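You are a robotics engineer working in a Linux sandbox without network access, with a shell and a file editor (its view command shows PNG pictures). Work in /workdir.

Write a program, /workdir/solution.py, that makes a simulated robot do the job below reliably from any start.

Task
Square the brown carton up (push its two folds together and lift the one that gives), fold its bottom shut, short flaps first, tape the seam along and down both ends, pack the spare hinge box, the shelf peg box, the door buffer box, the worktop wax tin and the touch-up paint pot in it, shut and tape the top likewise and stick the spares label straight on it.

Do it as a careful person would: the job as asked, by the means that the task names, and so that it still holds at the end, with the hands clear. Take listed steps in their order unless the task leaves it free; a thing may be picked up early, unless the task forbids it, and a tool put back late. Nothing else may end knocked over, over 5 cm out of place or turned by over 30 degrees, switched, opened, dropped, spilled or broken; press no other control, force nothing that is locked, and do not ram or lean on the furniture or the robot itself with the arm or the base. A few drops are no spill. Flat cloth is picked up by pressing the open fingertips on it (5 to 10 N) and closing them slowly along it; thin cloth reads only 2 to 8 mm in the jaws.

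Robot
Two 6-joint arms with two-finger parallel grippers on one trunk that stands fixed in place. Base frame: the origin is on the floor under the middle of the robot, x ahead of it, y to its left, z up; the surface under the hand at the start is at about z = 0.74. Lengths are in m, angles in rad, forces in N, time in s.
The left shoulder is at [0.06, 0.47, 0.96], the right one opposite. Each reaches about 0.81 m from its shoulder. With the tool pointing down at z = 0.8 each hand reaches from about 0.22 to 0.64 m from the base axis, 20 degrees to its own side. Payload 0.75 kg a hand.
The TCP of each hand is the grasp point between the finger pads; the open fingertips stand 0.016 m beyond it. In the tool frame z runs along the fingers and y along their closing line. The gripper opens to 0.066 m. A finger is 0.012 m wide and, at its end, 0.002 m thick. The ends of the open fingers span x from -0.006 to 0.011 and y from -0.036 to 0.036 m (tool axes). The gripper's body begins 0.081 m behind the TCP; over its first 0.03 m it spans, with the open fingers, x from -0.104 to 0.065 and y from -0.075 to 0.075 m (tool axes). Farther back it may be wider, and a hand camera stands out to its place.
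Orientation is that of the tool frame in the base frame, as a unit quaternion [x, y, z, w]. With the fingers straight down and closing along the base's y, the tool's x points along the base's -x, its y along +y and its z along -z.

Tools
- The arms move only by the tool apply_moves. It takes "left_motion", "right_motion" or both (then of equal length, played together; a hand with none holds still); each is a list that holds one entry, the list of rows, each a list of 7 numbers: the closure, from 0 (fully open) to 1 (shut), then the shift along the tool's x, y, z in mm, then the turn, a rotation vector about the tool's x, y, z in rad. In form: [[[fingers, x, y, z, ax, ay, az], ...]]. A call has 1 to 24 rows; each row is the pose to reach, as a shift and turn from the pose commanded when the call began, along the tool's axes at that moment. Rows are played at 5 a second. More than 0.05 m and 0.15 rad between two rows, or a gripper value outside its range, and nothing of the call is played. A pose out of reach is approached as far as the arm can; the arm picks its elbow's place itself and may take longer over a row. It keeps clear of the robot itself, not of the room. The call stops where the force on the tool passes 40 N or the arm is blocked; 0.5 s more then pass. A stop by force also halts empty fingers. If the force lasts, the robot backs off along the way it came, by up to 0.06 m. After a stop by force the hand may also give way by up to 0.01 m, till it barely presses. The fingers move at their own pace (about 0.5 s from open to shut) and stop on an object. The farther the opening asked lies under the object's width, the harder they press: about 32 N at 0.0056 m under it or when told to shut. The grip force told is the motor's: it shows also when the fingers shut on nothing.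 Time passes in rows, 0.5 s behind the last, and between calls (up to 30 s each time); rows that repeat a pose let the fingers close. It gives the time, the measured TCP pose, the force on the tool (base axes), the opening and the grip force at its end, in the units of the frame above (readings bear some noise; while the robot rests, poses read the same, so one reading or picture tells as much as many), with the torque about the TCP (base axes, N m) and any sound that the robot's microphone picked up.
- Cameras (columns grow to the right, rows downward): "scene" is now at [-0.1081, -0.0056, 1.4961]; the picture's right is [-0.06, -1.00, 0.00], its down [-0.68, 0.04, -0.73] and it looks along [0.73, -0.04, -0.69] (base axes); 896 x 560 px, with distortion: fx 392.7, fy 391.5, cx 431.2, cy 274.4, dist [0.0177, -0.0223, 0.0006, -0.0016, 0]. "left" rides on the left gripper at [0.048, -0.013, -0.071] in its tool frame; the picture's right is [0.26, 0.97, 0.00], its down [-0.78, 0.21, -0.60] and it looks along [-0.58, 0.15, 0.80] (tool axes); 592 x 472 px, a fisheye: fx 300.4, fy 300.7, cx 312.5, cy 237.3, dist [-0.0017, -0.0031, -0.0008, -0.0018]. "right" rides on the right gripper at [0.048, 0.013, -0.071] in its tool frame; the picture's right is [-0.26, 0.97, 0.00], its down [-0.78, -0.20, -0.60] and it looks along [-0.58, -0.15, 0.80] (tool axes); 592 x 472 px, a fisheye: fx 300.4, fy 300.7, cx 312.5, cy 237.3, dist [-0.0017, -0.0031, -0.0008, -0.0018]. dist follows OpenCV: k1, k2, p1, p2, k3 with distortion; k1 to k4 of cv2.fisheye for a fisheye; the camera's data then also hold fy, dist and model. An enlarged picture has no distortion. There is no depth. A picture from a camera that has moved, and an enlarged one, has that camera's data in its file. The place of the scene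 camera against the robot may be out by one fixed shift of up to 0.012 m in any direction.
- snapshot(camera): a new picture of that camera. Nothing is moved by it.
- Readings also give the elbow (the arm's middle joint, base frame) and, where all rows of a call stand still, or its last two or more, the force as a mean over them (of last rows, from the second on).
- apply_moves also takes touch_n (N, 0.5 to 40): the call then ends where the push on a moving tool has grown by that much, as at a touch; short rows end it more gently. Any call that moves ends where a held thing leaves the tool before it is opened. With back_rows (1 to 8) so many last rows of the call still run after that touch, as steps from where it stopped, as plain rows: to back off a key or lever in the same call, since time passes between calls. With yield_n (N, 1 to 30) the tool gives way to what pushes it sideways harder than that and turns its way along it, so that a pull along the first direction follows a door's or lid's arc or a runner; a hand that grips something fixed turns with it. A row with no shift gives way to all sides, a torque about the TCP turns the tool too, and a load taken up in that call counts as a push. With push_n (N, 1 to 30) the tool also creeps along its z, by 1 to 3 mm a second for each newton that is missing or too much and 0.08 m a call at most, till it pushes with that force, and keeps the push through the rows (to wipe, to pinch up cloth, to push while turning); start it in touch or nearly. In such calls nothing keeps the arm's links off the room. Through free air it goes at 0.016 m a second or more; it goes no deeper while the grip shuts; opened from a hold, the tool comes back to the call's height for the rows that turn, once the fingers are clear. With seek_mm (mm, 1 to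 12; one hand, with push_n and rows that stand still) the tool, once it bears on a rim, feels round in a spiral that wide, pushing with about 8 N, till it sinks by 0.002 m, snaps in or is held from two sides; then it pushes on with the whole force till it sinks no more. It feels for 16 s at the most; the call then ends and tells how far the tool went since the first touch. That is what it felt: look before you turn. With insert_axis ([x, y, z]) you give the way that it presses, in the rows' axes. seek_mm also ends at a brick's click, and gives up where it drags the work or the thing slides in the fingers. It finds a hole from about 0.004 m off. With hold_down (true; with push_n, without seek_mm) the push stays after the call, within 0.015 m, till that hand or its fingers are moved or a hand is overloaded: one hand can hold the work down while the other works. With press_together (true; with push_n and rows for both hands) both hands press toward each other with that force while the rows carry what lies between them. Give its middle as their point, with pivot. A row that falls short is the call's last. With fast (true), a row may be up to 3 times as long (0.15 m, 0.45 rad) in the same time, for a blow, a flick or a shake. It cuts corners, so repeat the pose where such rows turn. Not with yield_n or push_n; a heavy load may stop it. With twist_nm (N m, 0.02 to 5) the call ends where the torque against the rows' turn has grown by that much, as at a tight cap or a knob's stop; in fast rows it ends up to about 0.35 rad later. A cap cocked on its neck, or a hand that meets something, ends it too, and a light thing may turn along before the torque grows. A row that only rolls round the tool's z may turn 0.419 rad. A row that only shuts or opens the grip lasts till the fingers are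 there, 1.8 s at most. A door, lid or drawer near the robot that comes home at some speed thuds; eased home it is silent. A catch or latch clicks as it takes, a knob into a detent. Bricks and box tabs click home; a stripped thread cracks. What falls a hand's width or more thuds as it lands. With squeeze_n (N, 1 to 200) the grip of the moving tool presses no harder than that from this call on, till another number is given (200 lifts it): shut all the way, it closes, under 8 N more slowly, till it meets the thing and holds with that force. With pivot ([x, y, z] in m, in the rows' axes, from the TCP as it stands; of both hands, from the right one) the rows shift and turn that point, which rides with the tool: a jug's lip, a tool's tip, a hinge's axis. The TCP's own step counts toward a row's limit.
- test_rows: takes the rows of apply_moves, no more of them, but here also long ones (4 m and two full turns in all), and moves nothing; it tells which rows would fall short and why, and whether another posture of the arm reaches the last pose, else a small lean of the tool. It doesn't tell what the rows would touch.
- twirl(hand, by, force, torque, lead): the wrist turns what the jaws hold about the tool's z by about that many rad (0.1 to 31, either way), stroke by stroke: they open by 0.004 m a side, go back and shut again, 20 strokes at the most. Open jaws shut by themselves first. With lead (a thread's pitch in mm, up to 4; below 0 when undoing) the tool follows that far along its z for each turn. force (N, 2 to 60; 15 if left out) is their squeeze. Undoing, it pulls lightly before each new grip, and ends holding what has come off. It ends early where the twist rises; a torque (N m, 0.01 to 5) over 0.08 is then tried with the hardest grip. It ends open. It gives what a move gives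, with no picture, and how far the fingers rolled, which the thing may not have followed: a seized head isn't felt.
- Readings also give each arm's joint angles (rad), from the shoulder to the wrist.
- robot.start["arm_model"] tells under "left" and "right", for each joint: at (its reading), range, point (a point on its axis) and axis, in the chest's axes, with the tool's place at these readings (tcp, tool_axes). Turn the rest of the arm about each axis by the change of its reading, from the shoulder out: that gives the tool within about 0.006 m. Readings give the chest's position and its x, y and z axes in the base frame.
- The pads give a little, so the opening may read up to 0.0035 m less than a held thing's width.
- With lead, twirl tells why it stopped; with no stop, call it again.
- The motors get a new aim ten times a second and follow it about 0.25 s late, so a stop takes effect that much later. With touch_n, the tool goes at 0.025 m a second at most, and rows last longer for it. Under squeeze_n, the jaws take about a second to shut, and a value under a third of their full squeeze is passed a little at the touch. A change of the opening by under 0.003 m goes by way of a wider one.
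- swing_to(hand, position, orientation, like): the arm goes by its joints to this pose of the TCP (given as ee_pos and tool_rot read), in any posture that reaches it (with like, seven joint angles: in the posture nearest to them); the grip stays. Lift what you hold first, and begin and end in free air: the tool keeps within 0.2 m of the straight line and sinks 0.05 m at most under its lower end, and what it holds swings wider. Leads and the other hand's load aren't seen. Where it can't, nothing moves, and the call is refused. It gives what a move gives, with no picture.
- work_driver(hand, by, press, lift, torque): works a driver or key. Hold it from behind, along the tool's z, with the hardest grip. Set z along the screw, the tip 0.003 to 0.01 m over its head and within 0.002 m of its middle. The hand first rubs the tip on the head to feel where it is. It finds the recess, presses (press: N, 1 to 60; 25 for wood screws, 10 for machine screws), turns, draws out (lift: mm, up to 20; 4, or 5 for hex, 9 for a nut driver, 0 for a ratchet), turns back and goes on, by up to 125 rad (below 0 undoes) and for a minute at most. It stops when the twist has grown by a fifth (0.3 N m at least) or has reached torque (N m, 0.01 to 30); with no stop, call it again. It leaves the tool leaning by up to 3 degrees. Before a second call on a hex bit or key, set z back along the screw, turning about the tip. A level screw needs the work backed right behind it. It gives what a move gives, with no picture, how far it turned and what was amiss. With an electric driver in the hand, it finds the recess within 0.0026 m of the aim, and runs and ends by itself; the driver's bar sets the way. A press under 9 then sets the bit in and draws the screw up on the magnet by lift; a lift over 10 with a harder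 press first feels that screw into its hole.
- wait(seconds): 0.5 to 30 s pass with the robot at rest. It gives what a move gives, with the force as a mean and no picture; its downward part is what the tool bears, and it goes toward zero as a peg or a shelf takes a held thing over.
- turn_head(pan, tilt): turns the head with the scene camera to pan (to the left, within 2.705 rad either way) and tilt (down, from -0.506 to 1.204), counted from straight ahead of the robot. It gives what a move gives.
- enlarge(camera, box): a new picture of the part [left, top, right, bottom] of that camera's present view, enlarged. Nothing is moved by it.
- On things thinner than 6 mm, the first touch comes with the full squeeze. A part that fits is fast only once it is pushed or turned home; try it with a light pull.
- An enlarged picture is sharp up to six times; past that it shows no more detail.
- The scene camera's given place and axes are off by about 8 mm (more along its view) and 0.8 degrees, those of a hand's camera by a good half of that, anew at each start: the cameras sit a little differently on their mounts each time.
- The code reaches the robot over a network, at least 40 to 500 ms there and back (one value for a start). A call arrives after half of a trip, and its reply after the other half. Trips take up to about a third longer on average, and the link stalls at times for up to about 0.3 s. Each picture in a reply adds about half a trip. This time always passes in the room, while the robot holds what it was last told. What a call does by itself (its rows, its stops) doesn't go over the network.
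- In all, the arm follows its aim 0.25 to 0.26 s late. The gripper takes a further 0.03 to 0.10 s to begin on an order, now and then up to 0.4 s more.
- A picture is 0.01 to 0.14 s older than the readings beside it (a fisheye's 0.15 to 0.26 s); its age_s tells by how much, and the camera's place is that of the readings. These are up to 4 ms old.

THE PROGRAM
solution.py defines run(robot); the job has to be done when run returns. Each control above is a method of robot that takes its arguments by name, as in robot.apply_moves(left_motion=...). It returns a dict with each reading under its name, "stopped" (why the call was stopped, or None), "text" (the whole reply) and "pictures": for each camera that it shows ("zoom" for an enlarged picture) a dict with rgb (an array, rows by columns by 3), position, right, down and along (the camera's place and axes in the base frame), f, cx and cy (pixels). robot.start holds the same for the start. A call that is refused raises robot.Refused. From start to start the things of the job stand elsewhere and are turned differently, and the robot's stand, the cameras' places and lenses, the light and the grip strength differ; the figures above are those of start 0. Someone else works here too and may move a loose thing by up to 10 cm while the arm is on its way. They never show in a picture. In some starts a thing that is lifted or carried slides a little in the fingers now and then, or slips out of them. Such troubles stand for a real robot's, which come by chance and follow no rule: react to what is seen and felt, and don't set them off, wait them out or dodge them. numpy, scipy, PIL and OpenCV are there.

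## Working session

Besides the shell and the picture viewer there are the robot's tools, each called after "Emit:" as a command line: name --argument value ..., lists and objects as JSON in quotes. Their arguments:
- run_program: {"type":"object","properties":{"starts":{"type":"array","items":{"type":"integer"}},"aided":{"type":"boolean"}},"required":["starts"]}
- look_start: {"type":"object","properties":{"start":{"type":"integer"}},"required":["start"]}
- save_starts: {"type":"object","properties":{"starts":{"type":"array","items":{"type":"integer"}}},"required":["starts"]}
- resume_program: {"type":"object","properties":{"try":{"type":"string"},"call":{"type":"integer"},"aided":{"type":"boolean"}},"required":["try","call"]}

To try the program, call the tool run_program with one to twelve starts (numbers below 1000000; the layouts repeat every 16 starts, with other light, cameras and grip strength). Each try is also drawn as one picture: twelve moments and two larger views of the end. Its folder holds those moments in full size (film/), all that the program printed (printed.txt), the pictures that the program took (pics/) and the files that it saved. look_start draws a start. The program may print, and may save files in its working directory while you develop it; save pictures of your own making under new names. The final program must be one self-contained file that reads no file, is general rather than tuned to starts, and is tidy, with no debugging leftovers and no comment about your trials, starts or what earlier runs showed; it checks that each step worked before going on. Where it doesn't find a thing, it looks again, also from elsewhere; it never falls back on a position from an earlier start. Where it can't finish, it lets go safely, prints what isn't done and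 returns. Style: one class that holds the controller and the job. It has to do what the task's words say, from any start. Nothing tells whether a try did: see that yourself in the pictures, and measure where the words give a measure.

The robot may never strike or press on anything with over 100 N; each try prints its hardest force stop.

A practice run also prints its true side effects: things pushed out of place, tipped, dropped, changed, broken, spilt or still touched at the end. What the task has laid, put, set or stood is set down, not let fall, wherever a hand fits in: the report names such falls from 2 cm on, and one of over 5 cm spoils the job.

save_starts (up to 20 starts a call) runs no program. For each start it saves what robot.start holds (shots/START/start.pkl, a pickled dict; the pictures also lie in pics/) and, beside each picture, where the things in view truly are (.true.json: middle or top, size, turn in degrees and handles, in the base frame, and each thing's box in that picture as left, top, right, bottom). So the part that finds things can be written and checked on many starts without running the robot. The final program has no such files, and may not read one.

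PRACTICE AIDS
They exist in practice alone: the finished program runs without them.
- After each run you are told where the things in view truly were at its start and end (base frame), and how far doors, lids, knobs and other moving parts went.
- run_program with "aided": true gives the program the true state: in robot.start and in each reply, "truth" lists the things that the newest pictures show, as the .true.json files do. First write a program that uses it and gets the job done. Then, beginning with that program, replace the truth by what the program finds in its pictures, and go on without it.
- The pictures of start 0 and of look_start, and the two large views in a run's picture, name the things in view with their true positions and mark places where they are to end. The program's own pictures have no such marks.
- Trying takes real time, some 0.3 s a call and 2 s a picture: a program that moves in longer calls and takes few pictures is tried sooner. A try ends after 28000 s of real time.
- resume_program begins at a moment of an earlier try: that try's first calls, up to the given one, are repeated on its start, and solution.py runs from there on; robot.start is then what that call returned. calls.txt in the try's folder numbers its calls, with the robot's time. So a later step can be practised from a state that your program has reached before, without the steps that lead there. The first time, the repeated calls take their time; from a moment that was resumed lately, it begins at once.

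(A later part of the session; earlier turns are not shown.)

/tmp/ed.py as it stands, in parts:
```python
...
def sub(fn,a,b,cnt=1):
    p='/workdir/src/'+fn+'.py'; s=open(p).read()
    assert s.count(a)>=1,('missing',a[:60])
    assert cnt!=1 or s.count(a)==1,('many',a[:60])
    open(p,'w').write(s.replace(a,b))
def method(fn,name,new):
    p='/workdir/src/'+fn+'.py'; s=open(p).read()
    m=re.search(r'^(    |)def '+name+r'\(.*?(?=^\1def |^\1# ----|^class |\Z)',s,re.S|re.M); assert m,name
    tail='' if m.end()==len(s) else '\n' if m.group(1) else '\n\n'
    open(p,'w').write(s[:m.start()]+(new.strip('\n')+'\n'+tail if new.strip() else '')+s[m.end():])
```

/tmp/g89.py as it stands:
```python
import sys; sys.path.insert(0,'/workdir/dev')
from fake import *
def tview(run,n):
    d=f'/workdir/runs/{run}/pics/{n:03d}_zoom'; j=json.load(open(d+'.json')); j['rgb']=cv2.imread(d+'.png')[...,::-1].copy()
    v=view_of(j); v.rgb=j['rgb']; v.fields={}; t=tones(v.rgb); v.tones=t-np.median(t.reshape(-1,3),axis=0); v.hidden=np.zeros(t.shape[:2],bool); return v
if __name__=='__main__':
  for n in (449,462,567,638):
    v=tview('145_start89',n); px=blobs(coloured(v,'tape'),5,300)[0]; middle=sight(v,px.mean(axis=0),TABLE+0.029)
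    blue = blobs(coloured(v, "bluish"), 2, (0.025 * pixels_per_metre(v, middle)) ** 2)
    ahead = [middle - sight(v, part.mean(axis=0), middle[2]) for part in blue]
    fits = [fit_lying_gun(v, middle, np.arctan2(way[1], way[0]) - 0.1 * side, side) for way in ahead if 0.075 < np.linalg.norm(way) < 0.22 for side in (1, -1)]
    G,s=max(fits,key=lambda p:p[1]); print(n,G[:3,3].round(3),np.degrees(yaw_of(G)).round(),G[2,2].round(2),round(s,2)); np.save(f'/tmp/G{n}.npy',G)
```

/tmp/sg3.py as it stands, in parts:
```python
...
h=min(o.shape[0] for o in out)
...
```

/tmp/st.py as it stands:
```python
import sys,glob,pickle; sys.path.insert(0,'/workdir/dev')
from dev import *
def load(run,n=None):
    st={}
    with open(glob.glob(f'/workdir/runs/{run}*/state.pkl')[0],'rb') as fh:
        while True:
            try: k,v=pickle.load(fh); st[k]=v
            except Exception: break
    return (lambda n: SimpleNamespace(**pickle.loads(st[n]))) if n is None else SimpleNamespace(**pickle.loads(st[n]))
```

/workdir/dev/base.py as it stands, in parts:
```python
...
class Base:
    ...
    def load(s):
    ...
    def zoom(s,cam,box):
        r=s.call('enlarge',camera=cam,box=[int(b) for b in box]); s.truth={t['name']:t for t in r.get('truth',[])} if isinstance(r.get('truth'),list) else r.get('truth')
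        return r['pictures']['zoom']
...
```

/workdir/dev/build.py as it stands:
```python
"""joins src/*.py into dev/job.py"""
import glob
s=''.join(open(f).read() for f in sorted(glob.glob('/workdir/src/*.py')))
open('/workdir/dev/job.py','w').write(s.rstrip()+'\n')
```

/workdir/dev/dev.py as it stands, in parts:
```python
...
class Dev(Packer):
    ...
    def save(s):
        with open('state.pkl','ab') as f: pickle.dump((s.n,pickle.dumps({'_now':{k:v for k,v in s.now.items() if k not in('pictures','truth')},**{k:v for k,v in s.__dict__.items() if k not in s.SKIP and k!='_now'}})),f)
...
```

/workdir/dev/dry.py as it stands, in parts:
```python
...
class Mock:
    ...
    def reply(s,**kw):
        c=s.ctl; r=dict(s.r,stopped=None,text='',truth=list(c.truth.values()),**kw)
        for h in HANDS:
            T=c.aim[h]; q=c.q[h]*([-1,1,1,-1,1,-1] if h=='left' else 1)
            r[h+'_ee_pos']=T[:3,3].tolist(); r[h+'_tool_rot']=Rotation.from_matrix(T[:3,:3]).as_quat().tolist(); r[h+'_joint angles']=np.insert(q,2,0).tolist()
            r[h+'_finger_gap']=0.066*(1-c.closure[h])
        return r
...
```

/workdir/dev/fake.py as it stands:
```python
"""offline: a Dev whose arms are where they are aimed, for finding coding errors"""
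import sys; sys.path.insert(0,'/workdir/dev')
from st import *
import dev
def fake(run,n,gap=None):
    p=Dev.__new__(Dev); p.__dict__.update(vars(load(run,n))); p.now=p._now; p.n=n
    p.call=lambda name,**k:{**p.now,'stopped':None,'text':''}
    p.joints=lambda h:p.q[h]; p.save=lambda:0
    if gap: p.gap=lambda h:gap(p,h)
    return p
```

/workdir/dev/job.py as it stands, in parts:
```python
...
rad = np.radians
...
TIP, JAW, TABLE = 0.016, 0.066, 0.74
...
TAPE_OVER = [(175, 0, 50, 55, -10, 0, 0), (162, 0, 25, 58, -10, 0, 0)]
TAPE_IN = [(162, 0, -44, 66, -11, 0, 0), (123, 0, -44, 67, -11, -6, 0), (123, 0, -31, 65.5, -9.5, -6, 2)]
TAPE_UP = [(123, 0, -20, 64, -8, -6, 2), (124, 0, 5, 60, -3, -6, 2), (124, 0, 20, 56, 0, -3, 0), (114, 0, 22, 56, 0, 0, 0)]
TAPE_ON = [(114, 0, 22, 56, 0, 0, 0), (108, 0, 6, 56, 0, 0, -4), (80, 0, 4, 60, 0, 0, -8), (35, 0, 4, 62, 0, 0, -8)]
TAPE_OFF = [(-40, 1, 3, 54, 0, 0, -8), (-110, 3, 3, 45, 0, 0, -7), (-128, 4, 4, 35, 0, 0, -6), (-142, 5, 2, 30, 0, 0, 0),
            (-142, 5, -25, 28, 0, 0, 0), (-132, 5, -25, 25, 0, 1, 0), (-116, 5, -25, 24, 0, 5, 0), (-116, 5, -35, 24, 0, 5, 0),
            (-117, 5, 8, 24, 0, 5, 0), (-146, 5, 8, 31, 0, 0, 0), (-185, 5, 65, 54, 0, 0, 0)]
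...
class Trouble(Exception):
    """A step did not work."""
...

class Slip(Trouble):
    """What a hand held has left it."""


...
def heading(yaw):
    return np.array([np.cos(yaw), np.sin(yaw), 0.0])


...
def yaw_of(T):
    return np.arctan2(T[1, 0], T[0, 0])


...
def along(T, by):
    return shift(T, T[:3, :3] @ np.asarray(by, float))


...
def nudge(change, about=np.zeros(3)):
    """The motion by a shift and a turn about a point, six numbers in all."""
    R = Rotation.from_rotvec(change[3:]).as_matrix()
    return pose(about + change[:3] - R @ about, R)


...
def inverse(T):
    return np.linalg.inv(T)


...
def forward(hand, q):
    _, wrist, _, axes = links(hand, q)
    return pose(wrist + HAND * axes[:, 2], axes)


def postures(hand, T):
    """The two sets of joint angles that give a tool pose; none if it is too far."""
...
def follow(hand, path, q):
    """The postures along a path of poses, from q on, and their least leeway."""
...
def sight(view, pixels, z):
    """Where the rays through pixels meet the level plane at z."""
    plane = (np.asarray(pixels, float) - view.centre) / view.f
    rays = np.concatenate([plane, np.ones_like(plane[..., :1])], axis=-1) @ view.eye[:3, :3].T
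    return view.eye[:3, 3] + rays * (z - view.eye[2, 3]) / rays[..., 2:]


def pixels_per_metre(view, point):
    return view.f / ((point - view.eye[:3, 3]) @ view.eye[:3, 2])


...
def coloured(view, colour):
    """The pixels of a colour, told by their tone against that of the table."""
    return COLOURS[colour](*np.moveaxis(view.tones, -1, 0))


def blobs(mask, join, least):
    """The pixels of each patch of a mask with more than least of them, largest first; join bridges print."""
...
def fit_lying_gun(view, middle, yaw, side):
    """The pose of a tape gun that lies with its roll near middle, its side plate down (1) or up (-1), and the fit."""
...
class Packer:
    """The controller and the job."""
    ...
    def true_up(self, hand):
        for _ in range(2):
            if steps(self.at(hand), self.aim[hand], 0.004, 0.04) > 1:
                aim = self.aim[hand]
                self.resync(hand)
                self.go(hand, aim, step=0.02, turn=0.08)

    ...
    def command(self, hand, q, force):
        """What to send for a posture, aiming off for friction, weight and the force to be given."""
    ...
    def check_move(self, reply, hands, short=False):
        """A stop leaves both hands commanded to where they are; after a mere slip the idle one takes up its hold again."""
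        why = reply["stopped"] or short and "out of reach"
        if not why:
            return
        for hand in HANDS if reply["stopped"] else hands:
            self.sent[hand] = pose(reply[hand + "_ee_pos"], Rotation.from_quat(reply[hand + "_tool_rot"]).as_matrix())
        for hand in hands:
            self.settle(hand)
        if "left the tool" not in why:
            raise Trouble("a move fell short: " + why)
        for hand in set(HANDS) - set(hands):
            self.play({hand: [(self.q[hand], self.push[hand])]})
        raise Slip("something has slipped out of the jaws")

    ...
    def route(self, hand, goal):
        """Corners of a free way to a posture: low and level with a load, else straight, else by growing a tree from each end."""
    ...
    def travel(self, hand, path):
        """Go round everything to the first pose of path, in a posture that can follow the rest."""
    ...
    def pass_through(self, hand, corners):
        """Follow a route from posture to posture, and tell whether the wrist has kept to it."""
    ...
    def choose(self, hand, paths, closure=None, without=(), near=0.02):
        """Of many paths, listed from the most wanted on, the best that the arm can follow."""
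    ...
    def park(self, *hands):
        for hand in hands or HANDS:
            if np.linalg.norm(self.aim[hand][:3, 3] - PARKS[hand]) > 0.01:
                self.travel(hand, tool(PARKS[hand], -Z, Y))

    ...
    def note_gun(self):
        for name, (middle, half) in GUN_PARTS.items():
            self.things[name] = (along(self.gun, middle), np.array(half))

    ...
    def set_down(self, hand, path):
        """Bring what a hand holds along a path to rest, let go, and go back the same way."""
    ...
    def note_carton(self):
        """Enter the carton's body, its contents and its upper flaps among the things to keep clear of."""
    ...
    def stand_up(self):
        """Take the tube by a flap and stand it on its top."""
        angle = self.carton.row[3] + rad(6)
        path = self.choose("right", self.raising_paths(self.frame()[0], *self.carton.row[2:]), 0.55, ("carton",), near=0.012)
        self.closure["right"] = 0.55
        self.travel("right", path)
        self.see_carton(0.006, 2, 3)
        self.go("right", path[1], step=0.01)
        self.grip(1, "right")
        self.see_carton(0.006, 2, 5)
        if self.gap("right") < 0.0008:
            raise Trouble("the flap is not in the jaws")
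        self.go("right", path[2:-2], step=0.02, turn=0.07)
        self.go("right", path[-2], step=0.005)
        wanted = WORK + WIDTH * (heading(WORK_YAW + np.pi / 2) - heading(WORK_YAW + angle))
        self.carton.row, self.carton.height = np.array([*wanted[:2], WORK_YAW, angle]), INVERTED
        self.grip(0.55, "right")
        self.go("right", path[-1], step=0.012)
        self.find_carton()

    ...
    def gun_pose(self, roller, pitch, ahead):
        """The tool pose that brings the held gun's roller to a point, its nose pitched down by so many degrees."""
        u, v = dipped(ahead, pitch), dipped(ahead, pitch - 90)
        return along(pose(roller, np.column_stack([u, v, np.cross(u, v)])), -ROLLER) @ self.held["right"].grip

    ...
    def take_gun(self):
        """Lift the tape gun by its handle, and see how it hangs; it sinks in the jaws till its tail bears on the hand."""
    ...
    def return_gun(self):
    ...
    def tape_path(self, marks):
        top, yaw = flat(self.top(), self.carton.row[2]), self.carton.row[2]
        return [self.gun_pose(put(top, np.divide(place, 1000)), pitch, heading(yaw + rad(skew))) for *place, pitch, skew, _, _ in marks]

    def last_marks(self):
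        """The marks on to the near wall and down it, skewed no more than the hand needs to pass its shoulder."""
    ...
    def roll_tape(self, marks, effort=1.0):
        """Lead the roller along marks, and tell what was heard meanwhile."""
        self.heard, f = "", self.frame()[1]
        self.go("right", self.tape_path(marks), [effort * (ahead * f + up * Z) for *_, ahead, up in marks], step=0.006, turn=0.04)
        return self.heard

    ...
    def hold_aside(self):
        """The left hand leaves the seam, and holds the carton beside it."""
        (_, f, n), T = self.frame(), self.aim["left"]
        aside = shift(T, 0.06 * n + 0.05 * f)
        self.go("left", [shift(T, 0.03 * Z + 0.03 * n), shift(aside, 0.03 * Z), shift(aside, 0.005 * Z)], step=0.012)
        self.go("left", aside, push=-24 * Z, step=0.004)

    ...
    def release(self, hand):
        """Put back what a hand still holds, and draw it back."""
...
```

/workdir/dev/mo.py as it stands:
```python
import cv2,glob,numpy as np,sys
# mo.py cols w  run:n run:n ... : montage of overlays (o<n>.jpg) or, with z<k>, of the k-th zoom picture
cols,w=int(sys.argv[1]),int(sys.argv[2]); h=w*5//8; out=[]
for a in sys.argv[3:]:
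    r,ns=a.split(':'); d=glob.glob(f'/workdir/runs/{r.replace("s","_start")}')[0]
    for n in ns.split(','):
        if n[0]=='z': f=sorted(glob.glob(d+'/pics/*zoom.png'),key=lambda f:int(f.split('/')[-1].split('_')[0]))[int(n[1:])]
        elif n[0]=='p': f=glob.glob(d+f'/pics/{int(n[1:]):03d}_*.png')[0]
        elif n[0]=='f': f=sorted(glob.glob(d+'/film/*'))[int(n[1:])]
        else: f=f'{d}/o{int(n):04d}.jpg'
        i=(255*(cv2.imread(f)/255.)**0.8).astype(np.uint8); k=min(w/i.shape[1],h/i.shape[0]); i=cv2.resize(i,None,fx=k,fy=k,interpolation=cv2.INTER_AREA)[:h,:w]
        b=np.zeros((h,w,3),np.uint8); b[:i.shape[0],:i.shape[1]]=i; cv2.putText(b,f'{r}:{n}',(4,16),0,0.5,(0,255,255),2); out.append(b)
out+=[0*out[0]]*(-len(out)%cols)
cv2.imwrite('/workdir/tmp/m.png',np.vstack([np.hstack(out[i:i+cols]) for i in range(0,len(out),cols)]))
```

```bash
cd /workdir; cat > /tmp/g2.py <<'E'
exec(open('/tmp/g89.py').read().split("if __name__")[0])
for n in (579,580,592,637,638):
    v=tview('145_start89',n)
    for join in (0.005,0.03):
      for px in blobs(coloured(v,'tape'),join*1500,(0.015*1500)**2)[:3]:
        middle=sight(v,px.mean(axis=0),TABLE+0.029)
        blue = blobs(coloured(v, "bluish"), 2, (0.025 * pixels_per_metre(v, middle)) ** 2)
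        ahead = [middle - sight(v, part.mean(axis=0), middle[2]) for part in blue]
        fits = [fit_lying_gun(v, middle, np.arctan2(way[1], way[0]) - 0.1 * side, side) for way in ahead if 0.075 < np.linalg.norm(way) < 0.22 for side in (1, -1)]
        for G,s in fits:
            print(n,join,len(px),G[:3,3].round(3),np.degrees(yaw_of(G)).round(),G[2,2].round(2),round(s,2))
            if s>0.31: np.save('/tmp/Gf.npy',G)
E
OMP_NUM_THREADS=1 python3 /tmp/g2.py
```

```text
579 0.005 8190 [ 0.624 -0.722  0.769] 47.0 1.0 0.0
579 0.005 8190 [ 0.625 -0.722  0.765] 46.0 -1.0 0.0
579 0.005 1835 [ 0.674 -0.768  0.769] 18.0 1.0 0.0
579 0.005 1835 [ 0.673 -0.766  0.765] 42.0 -1.0 0.47
579 0.03 11794 [ 0.623 -0.715  0.769] 41.0 1.0 0.0
579 0.03 11794 [ 0.625 -0.722  0.765] 45.0 -1.0 0.0
579 0.03 1835 [ 0.674 -0.768  0.769] 18.0 1.0 0.0
579 0.03 1835 [ 0.673 -0.766  0.765] 42.0 -1.0 0.47
580 0.005 8441 [ 0.626 -0.713  0.769] 40.0 1.0 0.0
580 0.005 8441 [ 0.618 -0.728  0.765] 45.0 -1.0 0.0
580 0.005 1926 [ 0.672 -0.764  0.769] 11.0 1.0 0.0
580 0.005 1926 [ 0.673 -0.767  0.765] 42.0 -1.0 0.47
580 0.03 14140 [ 0.626 -0.713  0.769] 40.0 1.0 0.0
580 0.03 14140 [ 0.622 -0.723  0.765] 46.0 -1.0 0.0
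592 0.005 8441 [ 0.622 -0.715  0.769] 41.0 1.0 0.0
592 0.005 8441 [ 0.618 -0.728  0.765] 45.0 -1.0 0.0
592 0.005 1922 [ 0.675 -0.768  0.769] 19.0 1.0 0.0
592 0.005 1922 [ 0.673 -0.766  0.765] 42.0 -1.0 0.46
592 0.03 12234 [ 0.624 -0.717  0.769] 40.0 1.0 0.0
592 0.03 12234 [ 0.618 -0.728  0.765] 45.0 -1.0 0.0
592 0.03 1922 [ 0.675 -0.768  0.769] 19.0 1.0 0.0
592 0.03 1922 [ 0.673 -0.766  0.765] 42.0 -1.0 0.46
637 0.005 8464 [ 0.626 -0.713  0.769] 40.0 1.0 0.0
637 0.005 8464 [ 0.618 -0.728  0.765] 45.0 -1.0 0.0
637 0.005 1929 [ 0.674 -0.768  0.769] 18.0 1.0 0.0
637 0.005 1929 [ 0.673 -0.766  0.765] 42.0 -1.0 0.47
637 0.03 14189 [ 0.626 -0.721  0.769] 47.0 1.0 0.0
637 0.03 14189 [ 0.622 -0.723  0.765] 46.0 -1.0 0.0
638 0.005 8452 [ 0.626 -0.713  0.769] 40.0 1.0 0.0
638 0.005 8452 [ 0.618 -0.728  0.765] 45.0 -1.0 0.0
638 0.005 1925 [ 0.672 -0.764  0.769] 11.0 1.0 0.0
638 0.005 1925 [ 0.673 -0.766  0.765] 42.0 -1.0 0.46
638 0.03 12257 [ 0.626 -0.713  0.769] 40.0 1.0 0.0
638 0.03 12257 [ 0.617 -0.728  0.765] 45.0 -1.0 0.0
638 0.03 1925 [ 0.672 -0.764  0.769] 11.0 1.0 0.0
638 0.03 1925 [ 0.673 -0.766  0.765] 42.0 -1.0 0.46
```

```bash
cd /workdir; ls runs/145_start89/film; python3 dev/mo.py 3 520 145s89:p522,p523,p525,p531,p536,p544,f9,p481 145s90:z-1; cat src/70_flaps.py | sed -n '/def shut_long_flaps/,$p'
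```

```text
00_0s.png
01_37s.png
02_80s.png
03_121s.png
04_175s.png
05_250s.png
06_388s.png
07_545s.png
08_711s.png
09_832s.png
10_976s.png
11_1116s.png
    def shut_long_flaps(self):
        """Fold both long flaps in together, and leave the left fingertips across the seam to hold them."""
        (_, f, n), paths, taped = self.frame(), {}, self.bend(LEFT) > 85
        slants = [unit(n + ahead * f) for ahead in (0.6, 0.8, 1, 1.3)]
        for hand, k, ways, dips, closure in (("left", LEFT, [-n], (26, 33, 33), 0), ("right", RIGHT, slants, (30, 45, 55), 1)):
            marks = [(self.bend(k), 0.035)] + [(t, 0.004) for t in [*np.linspace(self.bend(k), 0, 3), *range(15, 91, 15)]]
            choices = [[tip(self.on_flap(k, -0.05, t, 0.062, off), dipped(way, np.interp(t, (-45, 0, 90), dips)), roll * np.cross(Z, way))
                        for t, off in marks] for way, roll in product(ways, (1, -1))]
            paths[hand] = self.choose(hand, choices, closure, ("carton", *FLAPS, *HANDS), near=0.012)
            self.closure[hand] = float(closure)
            self.travel(hand, paths[hand])
        self.see_carton(0.006, 2)
        push = {hand: [(t > 0) * (3 + t / 20) * dipped(inward, t) for t in (0, 0, 0, 15, 30, 45, 60, 75)]
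                for hand, inward in zip(HANDS, (-n, n))}
        self.move({hand: path[1:7] for hand, path in paths.items()}, step=0.008, push={hand: push[hand][:6] for hand in HANDS})
        if (self.lag("left") - self.lag("right")) @ n > 0.032:
            self.move({hand: path[0] for hand, path in paths.items()}, step=0.01)
            self.expect(NEAR, 75)
            self.expect(FAR, 75)
            raise Trouble("the short flaps are in the way")
        self.move({hand: path[7:9] for hand, path in paths.items()}, step=0.008, push={hand: push[hand][6:] for hand in HANDS})
        self.go("right", resting(paths["right"][-1], self.top()[2] - 0.002, 0), step=0.004, push=-8 * Z)
        self.go("left", resting(paths["left"][-1], self.top()[2] + 0.002), step=0.004, push=-4 * Z)
        self.carton.upper[:] = np.pi / 2
        before = self.top()
        self.see_carton(0.02, 6, 4)
        over = resting(shift(paths["left"][-1], self.top() - before - 0.033 * n), self.top()[2])
        self.go("left", shift(over, 0.002 * Z), step=0.005, push=-4 * Z)
        self.go("left", over, push=-16 * Z)
        self.by("right", 0.03 * Z + 0.03 * dipped(unit(-n - 0.6 * f), -55), step=0.01)
        self.park("right")
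        self.see_carton(0.008, 3, 3, (0, 0, 0, 0 if taped else 40))
        if self.bend(RIGHT) < 78:
            raise Trouble("the long flaps have not stayed down")
        self.expect(RIGHT, 90)

    def spread_long_flaps(self):
        """Bend both long flaps outward together, to make room for a hand."""
        if max(self.bend(LEFT), self.bend(RIGHT)) < -26:
            return
        _, f, n = self.frame()
        paths = {}
        for hand, k, ways in (("left", LEFT, [-n]), ("right", RIGHT, [unit(n + 0.3 * f), n])):
            choices = [self.dragging_path(k, -1, np.linspace(self.bend(k), -95, 11), ([0, 80], [dip, dip + 18]), way, roll)
                       for way, dip, roll in product(ways, (40, 33), (1, -1))]
            paths[hand] = self.choose(hand, choices, 1, (FLAPS[k], *HANDS), near=0.01)
            self.closure[hand] = 1.0
            self.travel(hand, paths[hand])
        self.see_carton(0.006, 2)
        self.move({hand: path[1:] for hand, path in paths.items()}, step=0.008)
        self.move({hand: path[-2:4:-1] + [shift(path[5], 0.06 * Z)] for hand, path in paths.items()}, step=0.012)
        self.expect(LEFT, -38)
        self.expect(RIGHT, -38)
        self.find_carton((10, 35, 10, 35))
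        if max(self.bend(LEFT), self.bend(RIGHT)) > -26:
            raise Trouble("the long flaps have not stayed out")
```

View /workdir/tmp/m.png

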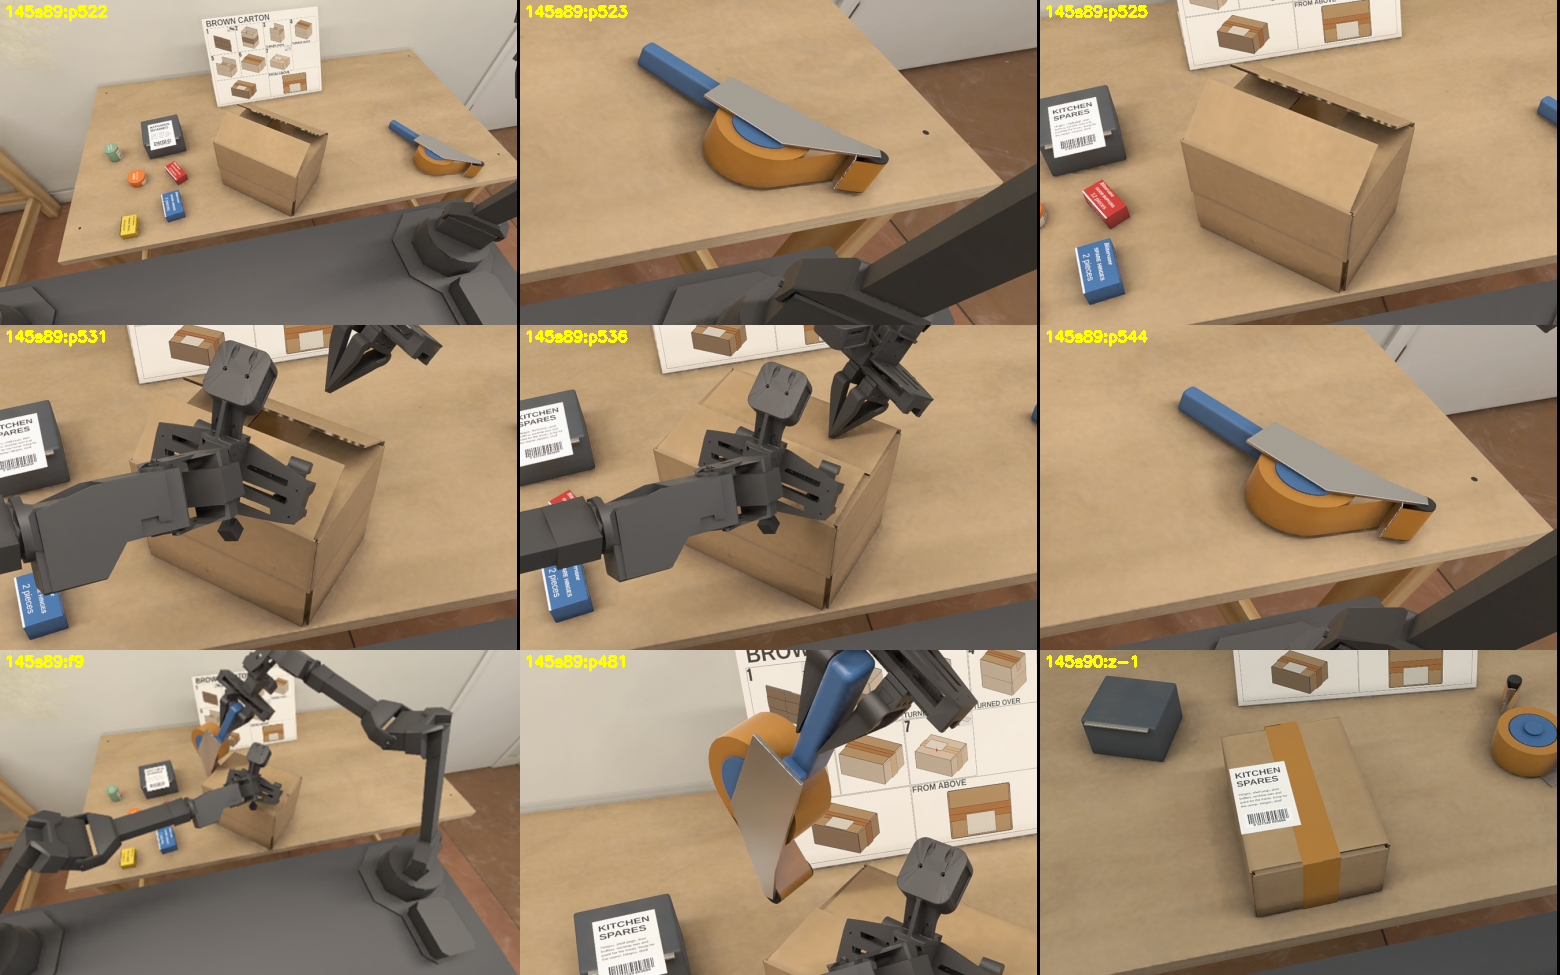

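```bash
cd /workdir; cat > /tmp/fg.py <<'E'
import glob,json,sys
# pictures whose view centre is high (gun in hand)
for r in sys.argv[1:]:
    out=[]
    for f in sorted(glob.glob(f'/workdir/runs/145_start{r}/pics/*zoom.json'),key=lambda f:int(f.split('/')[-1].split('_')[0])):
        j=json.load(open(f)); n=int(f.split('/')[-1].split('_')[0])
        if n>330 and (j['cy']-280)/j['f']>0.28: out.append(n)
    print(r,out)
E
python3 /tmp/fg.py 80 82 84 86 87 88 89 90 92 93 94 95
```

```text
80 [482, 484, 489, 860, 862]
82 [428, 430, 437, 854, 856]
84 [473, 475, 924, 926]
86 [478, 480, 485, 488, 889, 891]
87 [496, 498, 503, 883, 885]
88 [491, 493, 498]
89 [472, 475, 481, 484, 487]
90 [426, 428, 433, 824, 826]
92 [524, 526, 528, 531, 554, 556, 563, 566, 944, 947]
93 [440, 443, 449, 833, 835]
94 [404, 406, 411, 414, 812, 815]
95 [495, 497, 502, 875, 877]
```

```bash
cd /workdir; python3 dev/mo.py 3 520 145s89:p472,p475,p481 145s90:p426,p428,p433 145s94:p404,p406,p411 145s92:p524,p526,p528
```

```text
(no output)
```

View /workdir/tmp/m.png

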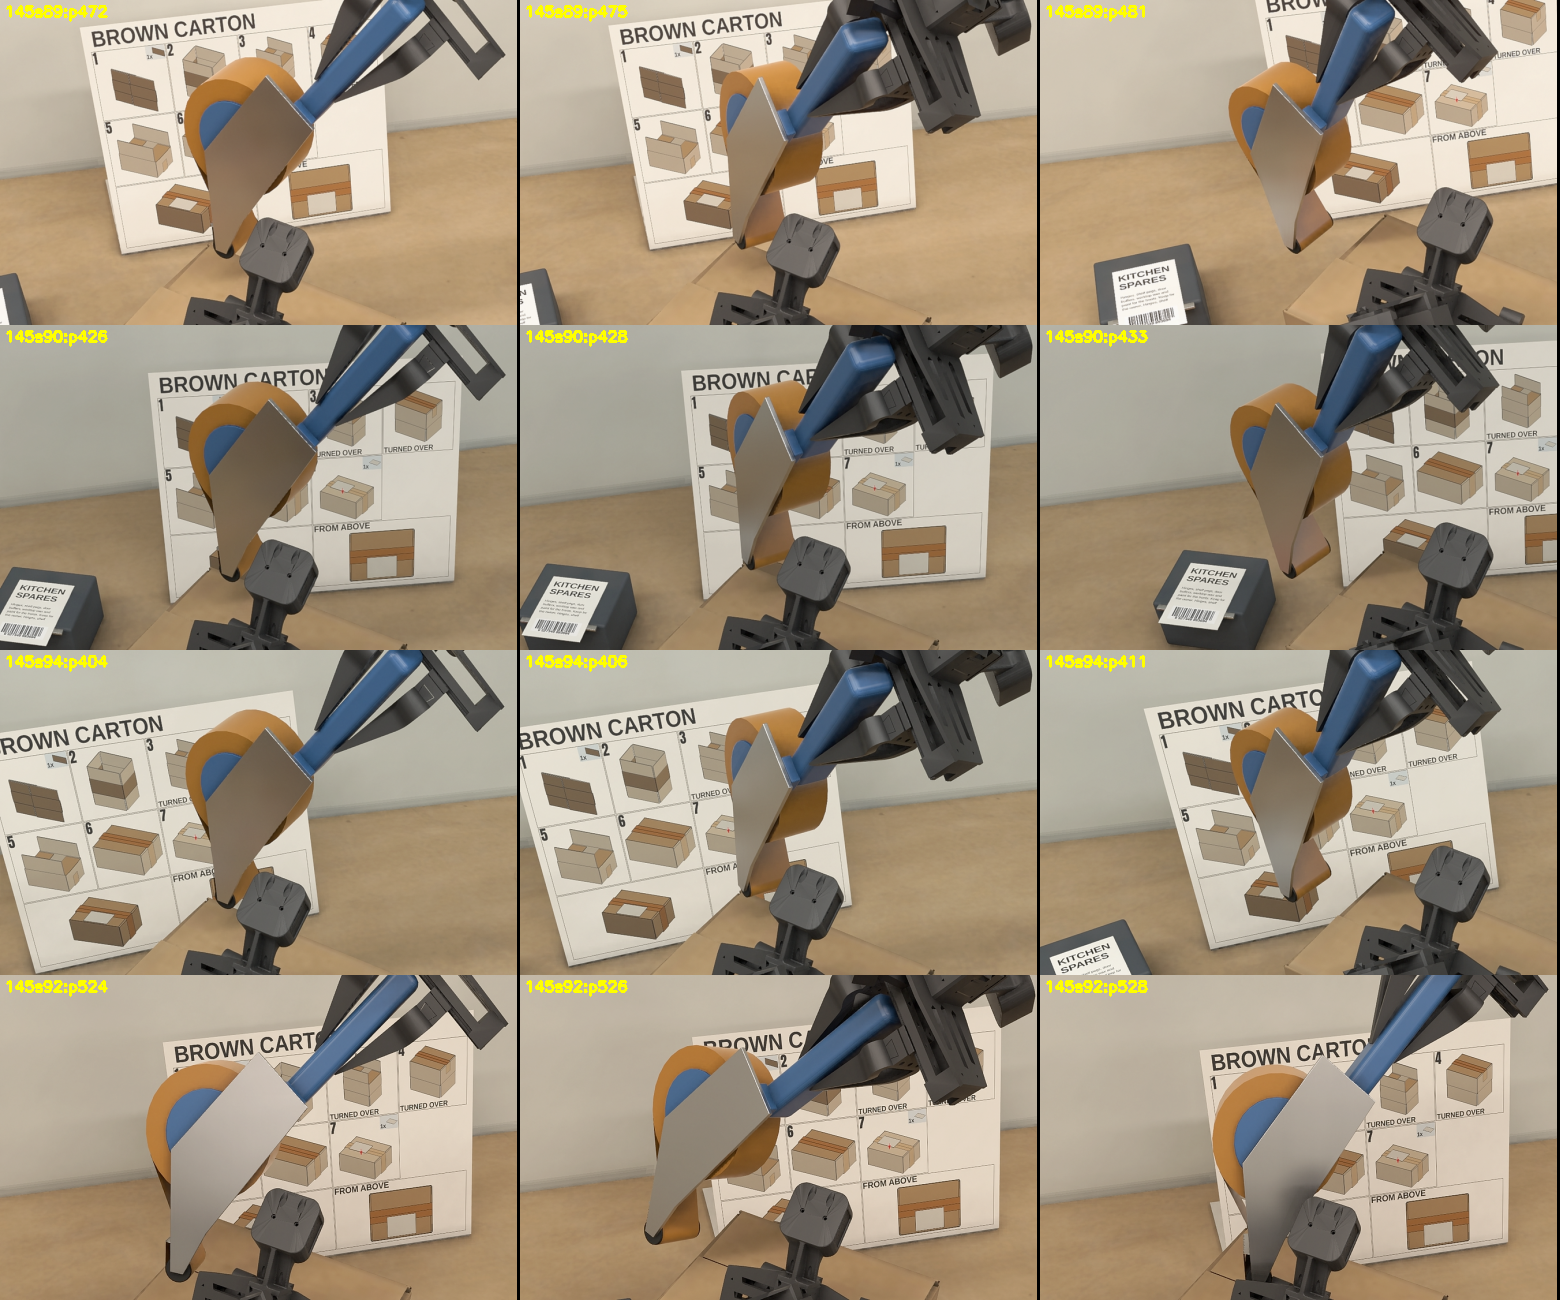

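```bash
cd /workdir; cat > /tmp/g3.py <<'E'
import sys; sys.path.insert(0,'/workdir/dev')
from fake import *
import re,copy
np.set_printoptions(precision=2,suppress=True,linewidth=200)
RUNS=['142_start48','144_start65','142_start50','144_start67','144_start68','144_start69','142_start54','144_start71','144_start72','142_start57','142_start58','144_start75','144_start76','142_start61','144_start78','144_start79']
def setup(run):
    n=int(re.findall(r'== see_gun  \[(\d+)\]',open(f'/workdir/runs/{run}/log.txt').read())[0])
    p=fake(run,n,lambda p,h:0.02); grip=p.held['right'].grip; p.pass_through=lambda h,c:(p.command(h,c[-1],np.zeros(3)),True)[1]
    p.cramped=False; T,h=p.things['leaflet']; p.things['leaflet']=(along(along(T,[-0.1,0,-0.13])@nudge(np.r_[0,0,0,rad(20)*Y]),[0.1,0,0.15]),np.array([0.1,h[1],0.16]))
    Packer.set_down(p,'right',p.held['right'].way_back); p.gun=p.gun_home; p.note_gun(); p.park('right'); p.check_place=lambda *a:0; p.see_carton=lambda *a,**k:p.note_carton()
    p.find_gun=p.follow_gun=lambda:0
    def sg():
        for yaw in (45,15): p.travel("right", p.choose("right", [[p.gun_pose(np.array([0.5, y, z]), 55, heading(rad(yaw)))] for y, z in product((-0.15, -0.25, -0.35), (0.98, 1.03))]))
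    p.see_gun=sg; p.routes=[]
    def pt(h,c):
        if h in p.held:
            tr=np.vstack([np.linspace(a,b,20) for a,b in zip(c,c[1:])]); G=np.array([forward(h,q)@inverse(p.held[h].grip) for q in tr])
            # gravity's angle in the gun's swing plane: 0 = nose down, 90 = plate down (normal), negative = swings away from the palm
            ang=np.degrees(np.arctan2(G[:,2,2],-G[:,2,0])); p.routes.append((len(c),c[0],c[-1],ang.min(),ang.max(),np.abs(tr[:,4]).min()))
        p.command(h,c[-1],np.zeros(3)); return True
    p.pass_through=pt; return p
if __name__=='__main__':
  for run in RUNS:
    p=setup(run); print(run,int(run[-2:])%16,p.gun_home[:2,3],np.degrees(yaw_of(p.gun_home)).round())
    p.take_gun(); p.travel("right", p.tape_path(TAPE_OVER + TAPE_IN + TAPE_UP + TAPE_ON + TAPE_OFF)); p.roll_tape(TAPE_OVER[1:])
    keep=copy.deepcopy({k:getattr(p,k) for k in 'q aim sent lead push held load nose things closure'.split()})
    p.release('right'); p.__dict__.update(keep); p.roll_tape(TAPE_ON); p.hold_aside(); p.roll_tape(p.last_marks()); p.return_gun()
    for t,r in zip(('take','','','abort','back'),p.routes):
        if t: print('  ',t,r[0],r[1][3:],r[2][3:],round(r[3]),round(r[4]),round(r[5],2))
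E
OMP_NUM_THREADS=1 python3 /tmp/g3.py
```

```text
142_start48 0 [ 0.49 -0.57] 14.0
   take 4 [-1.65 -0.71  1.01] [0.76 1.54 0.98] 0 139 0.01
   abort 4 [0.56 1.48 1.47] [-1.29 -0.74  0.53] 0 141 0.05
   back 4 [0.85 1.91 0.73] [-1.29 -0.74  0.53] 0 135 0.03
144_start65 1 [ 0.57 -0.53] 31.0
   take 4 [ 1.27  0.86 -1.99] [0.76 1.54 0.98] 0 88 0.86
   abort 4 [0.58 1.5  1.46] [-1.67 -0.81  0.85] 0 144 0.03
   back 4 [0.85 1.94 0.68] [ 1.47  0.81 -2.29] 0 91 0.81
142_start50 2 [ 0.57 -0.57] 24.0
   take 4 [ 1.3   0.81 -1.97] [0.76 1.54 0.98] 0 88 0.81
   abort 4 [0.57 1.48 1.46] [-1.61 -0.77  0.85] 0 143 0.04
   back 4 [0.85 1.94 0.69] [ 1.53  0.77 -2.29] 0 91 0.77
144_start67 3 [ 0.6  -0.59] 16.0
   take 4 [ 1.39  0.66 -1.92] [0.76 1.54 0.98] 0 89 0.66
   abort 4 [0.58 1.5  1.46] [-1.45 -0.65  0.84] 0 142 0.01
   back 4 [0.85 1.94 0.69] [-1.45 -0.65  0.84] 0 135 0.01
144_start68 4 [ 0.45 -0.68] 29.0
   take 4 [ 1.05  1.2  -2.11] [0.76 1.54 0.98] 0 87 1.2
   abort 4 [0.57 1.5  1.46] [ 1.14  1.1  -2.33] 0 89 1.1
   back 4 [0.85 1.93 0.7 ] [ 1.14  1.1  -2.33] 0 89 1.1
144_start69 5 [ 0.52 -0.53] 24.0
   take 4 [-1.74 -0.76  1.05] [0.76 1.54 0.98] 0 140 0.04
   abort 4 [0.56 1.48 1.48] [-1.44 -0.76  0.65] 0 85 0.03
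   back 4 [0.85 1.91 0.74] [-1.44 -0.76  0.65] 0 135 0.06
142_start54 6 [ 0.53 -0.61] -7.0
   take 4 [-1.15 -0.35  0.89] [0.76 1.54 0.98] 0 137 0.03
   abort 5 [0.56 1.47 1.48] [-0.63 -0.55  0.32] 0 85 0.01
   back 4 [0.85 1.9  0.75] [-0.63 -0.55  0.32] 0 133 0.01
144_start71 7 [ 0.38 -0.64] -4.0
   take 4 [-2.22 -0.68  1.54] [-2.38 -1.54 -2.16] -13 75 0.68
   abort 3 [0.58 1.5  1.44] [-2.12 -0.63  1.42] 0 158 0.02
   back 4 [0.85 1.96 0.66] [-2.12 -0.63  1.42] 0 141 0.01
144_start72 8 [ 0.5  -0.56] 6.0
   take 4 [-1.46 -0.54  0.99] [0.76 1.54 0.98] 0 138 0.07
   abort 4 [0.58 1.51 1.45] [-0.99 -0.66  0.43] 0 140 0.06
   back 4 [0.85 1.95 0.66] [-0.99 -0.66  0.43] 0 133 0.07
142_start57 9 [ 0.51 -0.59] 24.0
   take 4 [ 1.29  0.89 -2.08] [0.76 1.54 0.98] 0 88 0.89
   abort 4 [0.57 1.48 1.46] [-1.64 -0.84  0.72] 0 143 0.0
   back 4 [0.85 1.93 0.71] [ 1.51  0.84 -2.42] 0 91 0.84
142_start58 10 [ 0.46 -0.53] 20.0
   take 4 [-1.72 -0.79  0.98] [0.76 1.54 0.98] 0 141 0.06
   abort 4 [0.56 1.48 1.48] [-1.38 -0.8   0.5 ] 0 143 0.05
   back 4 [0.85 1.9  0.74] [-1.38 -0.8   0.5 ] 0 136 0.07
144_start75 11 [ 0.55 -0.54] 0.0
   take 4 [-1.09 -0.32  0.85] [0.76 1.54 0.98] 0 137 0.04
   abort 4 [0.57 1.49 1.47] [-0.57 -0.54  0.29] 0 140 0.03
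   back 4 [0.85 1.91 0.72] [-0.57 -0.54  0.29] 0 133 0.03
144_start76 12 [ 0.36 -0.66] 10.0
   take 4 [ 0.74  0.91 -1.73] [0.76 1.54 0.98] 0 68 0.91
   abort 4 [0.59 1.5  1.44] [ 0.74  0.91 -1.73] 0 68 0.91
   back 4 [0.85 1.97 0.65] [ 0.74  0.91 -1.73] 0 68 0.91
142_start61 13 [ 0.55 -0.6 ] -8.0
   take 4 [-0.99 -0.28  0.8 ] [0.76 1.54 0.98] 0 137 0.06
   abort 4 [0.57 1.49 1.46] [-0.49 -0.51  0.26] 0 140 0.04
   back 4 [0.85 1.94 0.7 ] [-0.49 -0.51  0.26] 0 133 0.06
144_start78 14 [ 0.55 -0.53] -14.0
   take 4 [ 0.71 -0.24 -0.58] [0.76 1.54 0.98] 0 141 0.03
   abort 4 [0.57 1.49 1.47] [ 0.31 -0.53 -0.16] -1 151 0.06
   back 4 [0.85 1.92 0.71] [ 0.31 -0.53 -0.16] 0 146 0.06
144_start79 15 [ 0.46 -0.64] 29.0
   take 4 [ 1.1   1.13 -2.14] [0.76 1.54 0.98] 0 88 1.13
   abort 4 [0.56 1.47 1.48] [ 1.22  1.03 -2.39] 0 90 1.03
   back 4 [0.85 1.9  0.75] [ 1.22  1.03 -2.39] 0 90 1.03
```

```bash
cd /workdir; cp -r src src_145; cat dev/ed.py; cat > /tmp/e1.py <<'E'
import sys; sys.path.insert(0,'/workdir/dev')
from ed import *
sub('10_geom','''class Slip(Trouble):''','''class Shortfall(Trouble):
    """An arm did not get as far as it was sent, though nothing stopped it."""


class Slip(Trouble):''')
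sub('30_motion','''            raise Trouble("a move fell short: " + why)''','''            raise (Trouble if reply["stopped"] else Shortfall)("a move fell short: " + why)''')
method('30_motion','travel','''    def travel(self, hand, path, to_lift=False):
        """Go round everything to the first pose of path, in a posture that can follow the rest.

        With a load, or on the way to lift one, the wrist stays bent the same way if it can: else the load would swing wide.
        """
        path, loaded = [path] if isinstance(path, np.ndarray) else path, to_lift or hand in self.held
        choices = [(follow(hand, path, q)[0], q) for q in postures(hand, path[0])]
        choices = [(min(room, 0.3) - 0.25 * loaded * (q[4] * self.q[hand][4] < 0), q) for room, q in choices if room > 0]
        if not choices:
            raise Trouble(f"the {hand} hand cannot reach {path[0][:3, 3].round(2)}")
        for _ in range(5):
            _, goal = max(choices, key=lambda choice: choice[0] - 0.02 * np.abs(choice[1] - self.q[hand]).sum())
            with suppress(Shortfall):
                if self.pass_through(hand, self.route(hand, goal)):
                    return self.true_up(hand)
        raise Trouble(f"the {hand} wrist keeps turning the other way")
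''')
sub('75_tape','''        self.travel("right", path)
        if self.gun[2, 2] > 0:''','''        self.travel("right", path, to_lift=True)
        if self.gun[2, 2] > 0:''')
E
python3 /tmp/e1.py && python3 dev/build.py && OMP_NUM_THREADS=1 python3 /tmp/g3.py
```

```text
import re,sys
def sub(fn,a,b,cnt=1):
    p='/workdir/src/'+fn+'.py'; s=open(p).read()
    assert s.count(a)>=1,('missing',a[:60])
    assert cnt!=1 or s.count(a)==1,('many',a[:60])
    open(p,'w').write(s.replace(a,b))
def method(fn,name,new):
    p='/workdir/src/'+fn+'.py'; s=open(p).read()
    m=re.search(r'^(    |)def '+name+r'\(.*?(?=^\1def |^\1# ----|^class |\Z)',s,re.S|re.M); assert m,name
    tail='' if m.end()==len(s) else '\n' if m.group(1) else '\n\n'
    open(p,'w').write(s[:m.start()]+(new.strip('\n')+'\n'+tail if new.strip() else '')+s[m.end():])
142_start48 0 [ 0.49 -0.57] 14.0
   take 4 [ 1.49  0.71 -2.13] [0.76 1.54 0.98] 0 90 0.71
   abort 4 [0.56 1.48 1.47] [ 1.85  0.74 -2.61] 0 94 0.74
   back 4 [0.85 1.91 0.73] [ 1.85  0.74 -2.61] 0 94 0.74
144_start65 1 [ 0.57 -0.53] 31.0
   take 4 [ 1.27  0.86 -1.99] [0.76 1.54 0.98] 0 88 0.86
   abort 4 [0.58 1.5  1.46] [ 1.47  0.81 -2.29] 0 91 0.81
   back 4 [0.85 1.94 0.68] [ 1.47  0.81 -2.29] 0 91 0.81
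142_start50 2 [ 0.57 -0.57] 24.0
   take 4 [ 1.3   0.81 -1.97] [0.76 1.54 0.98] 0 88 0.81
   abort 4 [0.57 1.48 1.46] [ 1.53  0.77 -2.29] 0 91 0.77
   back 4 [0.85 1.94 0.69] [ 1.53  0.77 -2.29] 0 91 0.77
144_start67 3 [ 0.6  -0.59] 16.0
   take 4 [ 1.39  0.66 -1.92] [0.76 1.54 0.98] 0 89 0.66
   abort 4 [0.58 1.5  1.46] [ 1.69  0.65 -2.3 ] 0 92 0.65
   back 4 [0.85 1.94 0.69] [ 1.69  0.65 -2.3 ] 0 92 0.65
144_start68 4 [ 0.45 -0.68] 29.0
   take 4 [ 1.05  1.2  -2.11] [0.76 1.54 0.98] 0 87 1.2
   abort 4 [0.57 1.5  1.46] [ 1.14  1.1  -2.33] 0 89 1.1
   back 4 [0.85 1.93 0.7 ] [ 1.14  1.1  -2.33] 0 89 1.1
144_start69 5 [ 0.52 -0.53] 24.0
   take 4 [ 1.41  0.76 -2.09] [0.76 1.54 0.98] 0 89 0.76
   abort 4 [0.56 1.48 1.48] [ 1.7   0.76 -2.5 ] 0 93 0.76
   back 4 [0.85 1.91 0.74] [ 1.7   0.76 -2.5 ] 0 93 0.76
142_start54 6 [ 0.53 -0.61] -7.0
   take 4 [-1.15 -0.35  0.89] [-2.38 -1.54 -2.16] -14 95 0.35
   abort 5 [0.56 1.47 1.48] [-0.63 -0.55  0.32] 0 85 0.01
   back 4 [0.85 1.9  0.75] [-0.63 -0.55  0.32] 0 133 0.01
144_start71 7 [ 0.38 -0.64] -4.0
   take 4 [ 0.92  0.68 -1.6 ] [0.76 1.54 0.98] 0 74 0.68
   abort 3 [0.58 1.5  1.44] [ 1.02  0.63 -1.72] 0 118 0.6
   back 4 [0.85 1.96 0.66] [ 1.02  0.63 -1.72] 0 76 0.63
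144_start72 8 [ 0.5  -0.56] 6.0
   take 4 [-1.46 -0.54  0.99] [-2.38 -1.54 -2.16] -16 92 0.54
   abort 4 [0.58 1.51 1.45] [-0.99 -0.66  0.43] 0 140 0.06
   back 4 [0.85 1.95 0.66] [-0.99 -0.66  0.43] 0 133 0.07
142_start57 9 [ 0.51 -0.59] 24.0
   take 4 [ 1.29  0.89 -2.08] [0.76 1.54 0.98] 0 88 0.89
   abort 4 [0.57 1.48 1.46] [ 1.51  0.84 -2.42] 0 91 0.84
   back 4 [0.85 1.93 0.71] [ 1.51  0.84 -2.42] 0 91 0.84
142_start58 10 [ 0.46 -0.53] 20.0
   take 4 [-1.72 -0.79  0.98] [-2.38 -1.54 -2.16] -16 90 0.79
   abort 4 [0.56 1.48 1.48] [-1.38 -0.8   0.5 ] 0 143 0.05
   back 4 [0.85 1.9  0.74] [-1.38 -0.8   0.5 ] 0 136 0.07
144_start75 11 [ 0.55 -0.54] 0.0
   take 4 [-1.09 -0.32  0.85] [-2.38 -1.54 -2.16] -14 95 0.32
   abort 4 [0.57 1.49 1.47] [-0.57 -0.54  0.29] 0 140 0.03
   back 4 [0.85 1.91 0.72] [-0.57 -0.54  0.29] 0 133 0.03
144_start76 12 [ 0.36 -0.66] 10.0
   take 4 [ 0.74  0.91 -1.73] [0.76 1.54 0.98] 0 68 0.91
   abort 4 [0.59 1.5  1.44] [ 0.74  0.91 -1.73] 0 68 0.91
   back 4 [0.85 1.97 0.65] [ 0.74  0.91 -1.73] 0 68 0.91
142_start61 13 [ 0.55 -0.6 ] -8.0
   take 4 [-0.99 -0.28  0.8 ] [-2.38 -1.54 -2.16] -13 96 0.28
   abort 4 [0.57 1.49 1.46] [-0.49 -0.51  0.26] 0 140 0.04
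   back 4 [0.85 1.94 0.7 ] [-0.49 -0.51  0.26] 0 133 0.06
144_start78 14 [ 0.55 -0.53] -14.0
   take 4 [ 0.71 -0.24 -0.58] [-2.38 -1.54 -2.16] -175 162 0.24
   abort 4 [0.57 1.49 1.47] [ 0.31 -0.53 -0.16] -1 151 0.06
   back 4 [0.85 1.92 0.71] [ 0.31 -0.53 -0.16] 0 146 0.06
144_start79 15 [ 0.46 -0.64] 29.0
   take 4 [ 1.1   1.13 -2.14] [0.76 1.54 0.98] 0 88 1.13
   abort 4 [0.56 1.47 1.48] [ 1.22  1.03 -2.39] 0 90 1.03
   back 4 [0.85 1.9  0.75] [ 1.22  1.03 -2.39] 0 90 1.03
```

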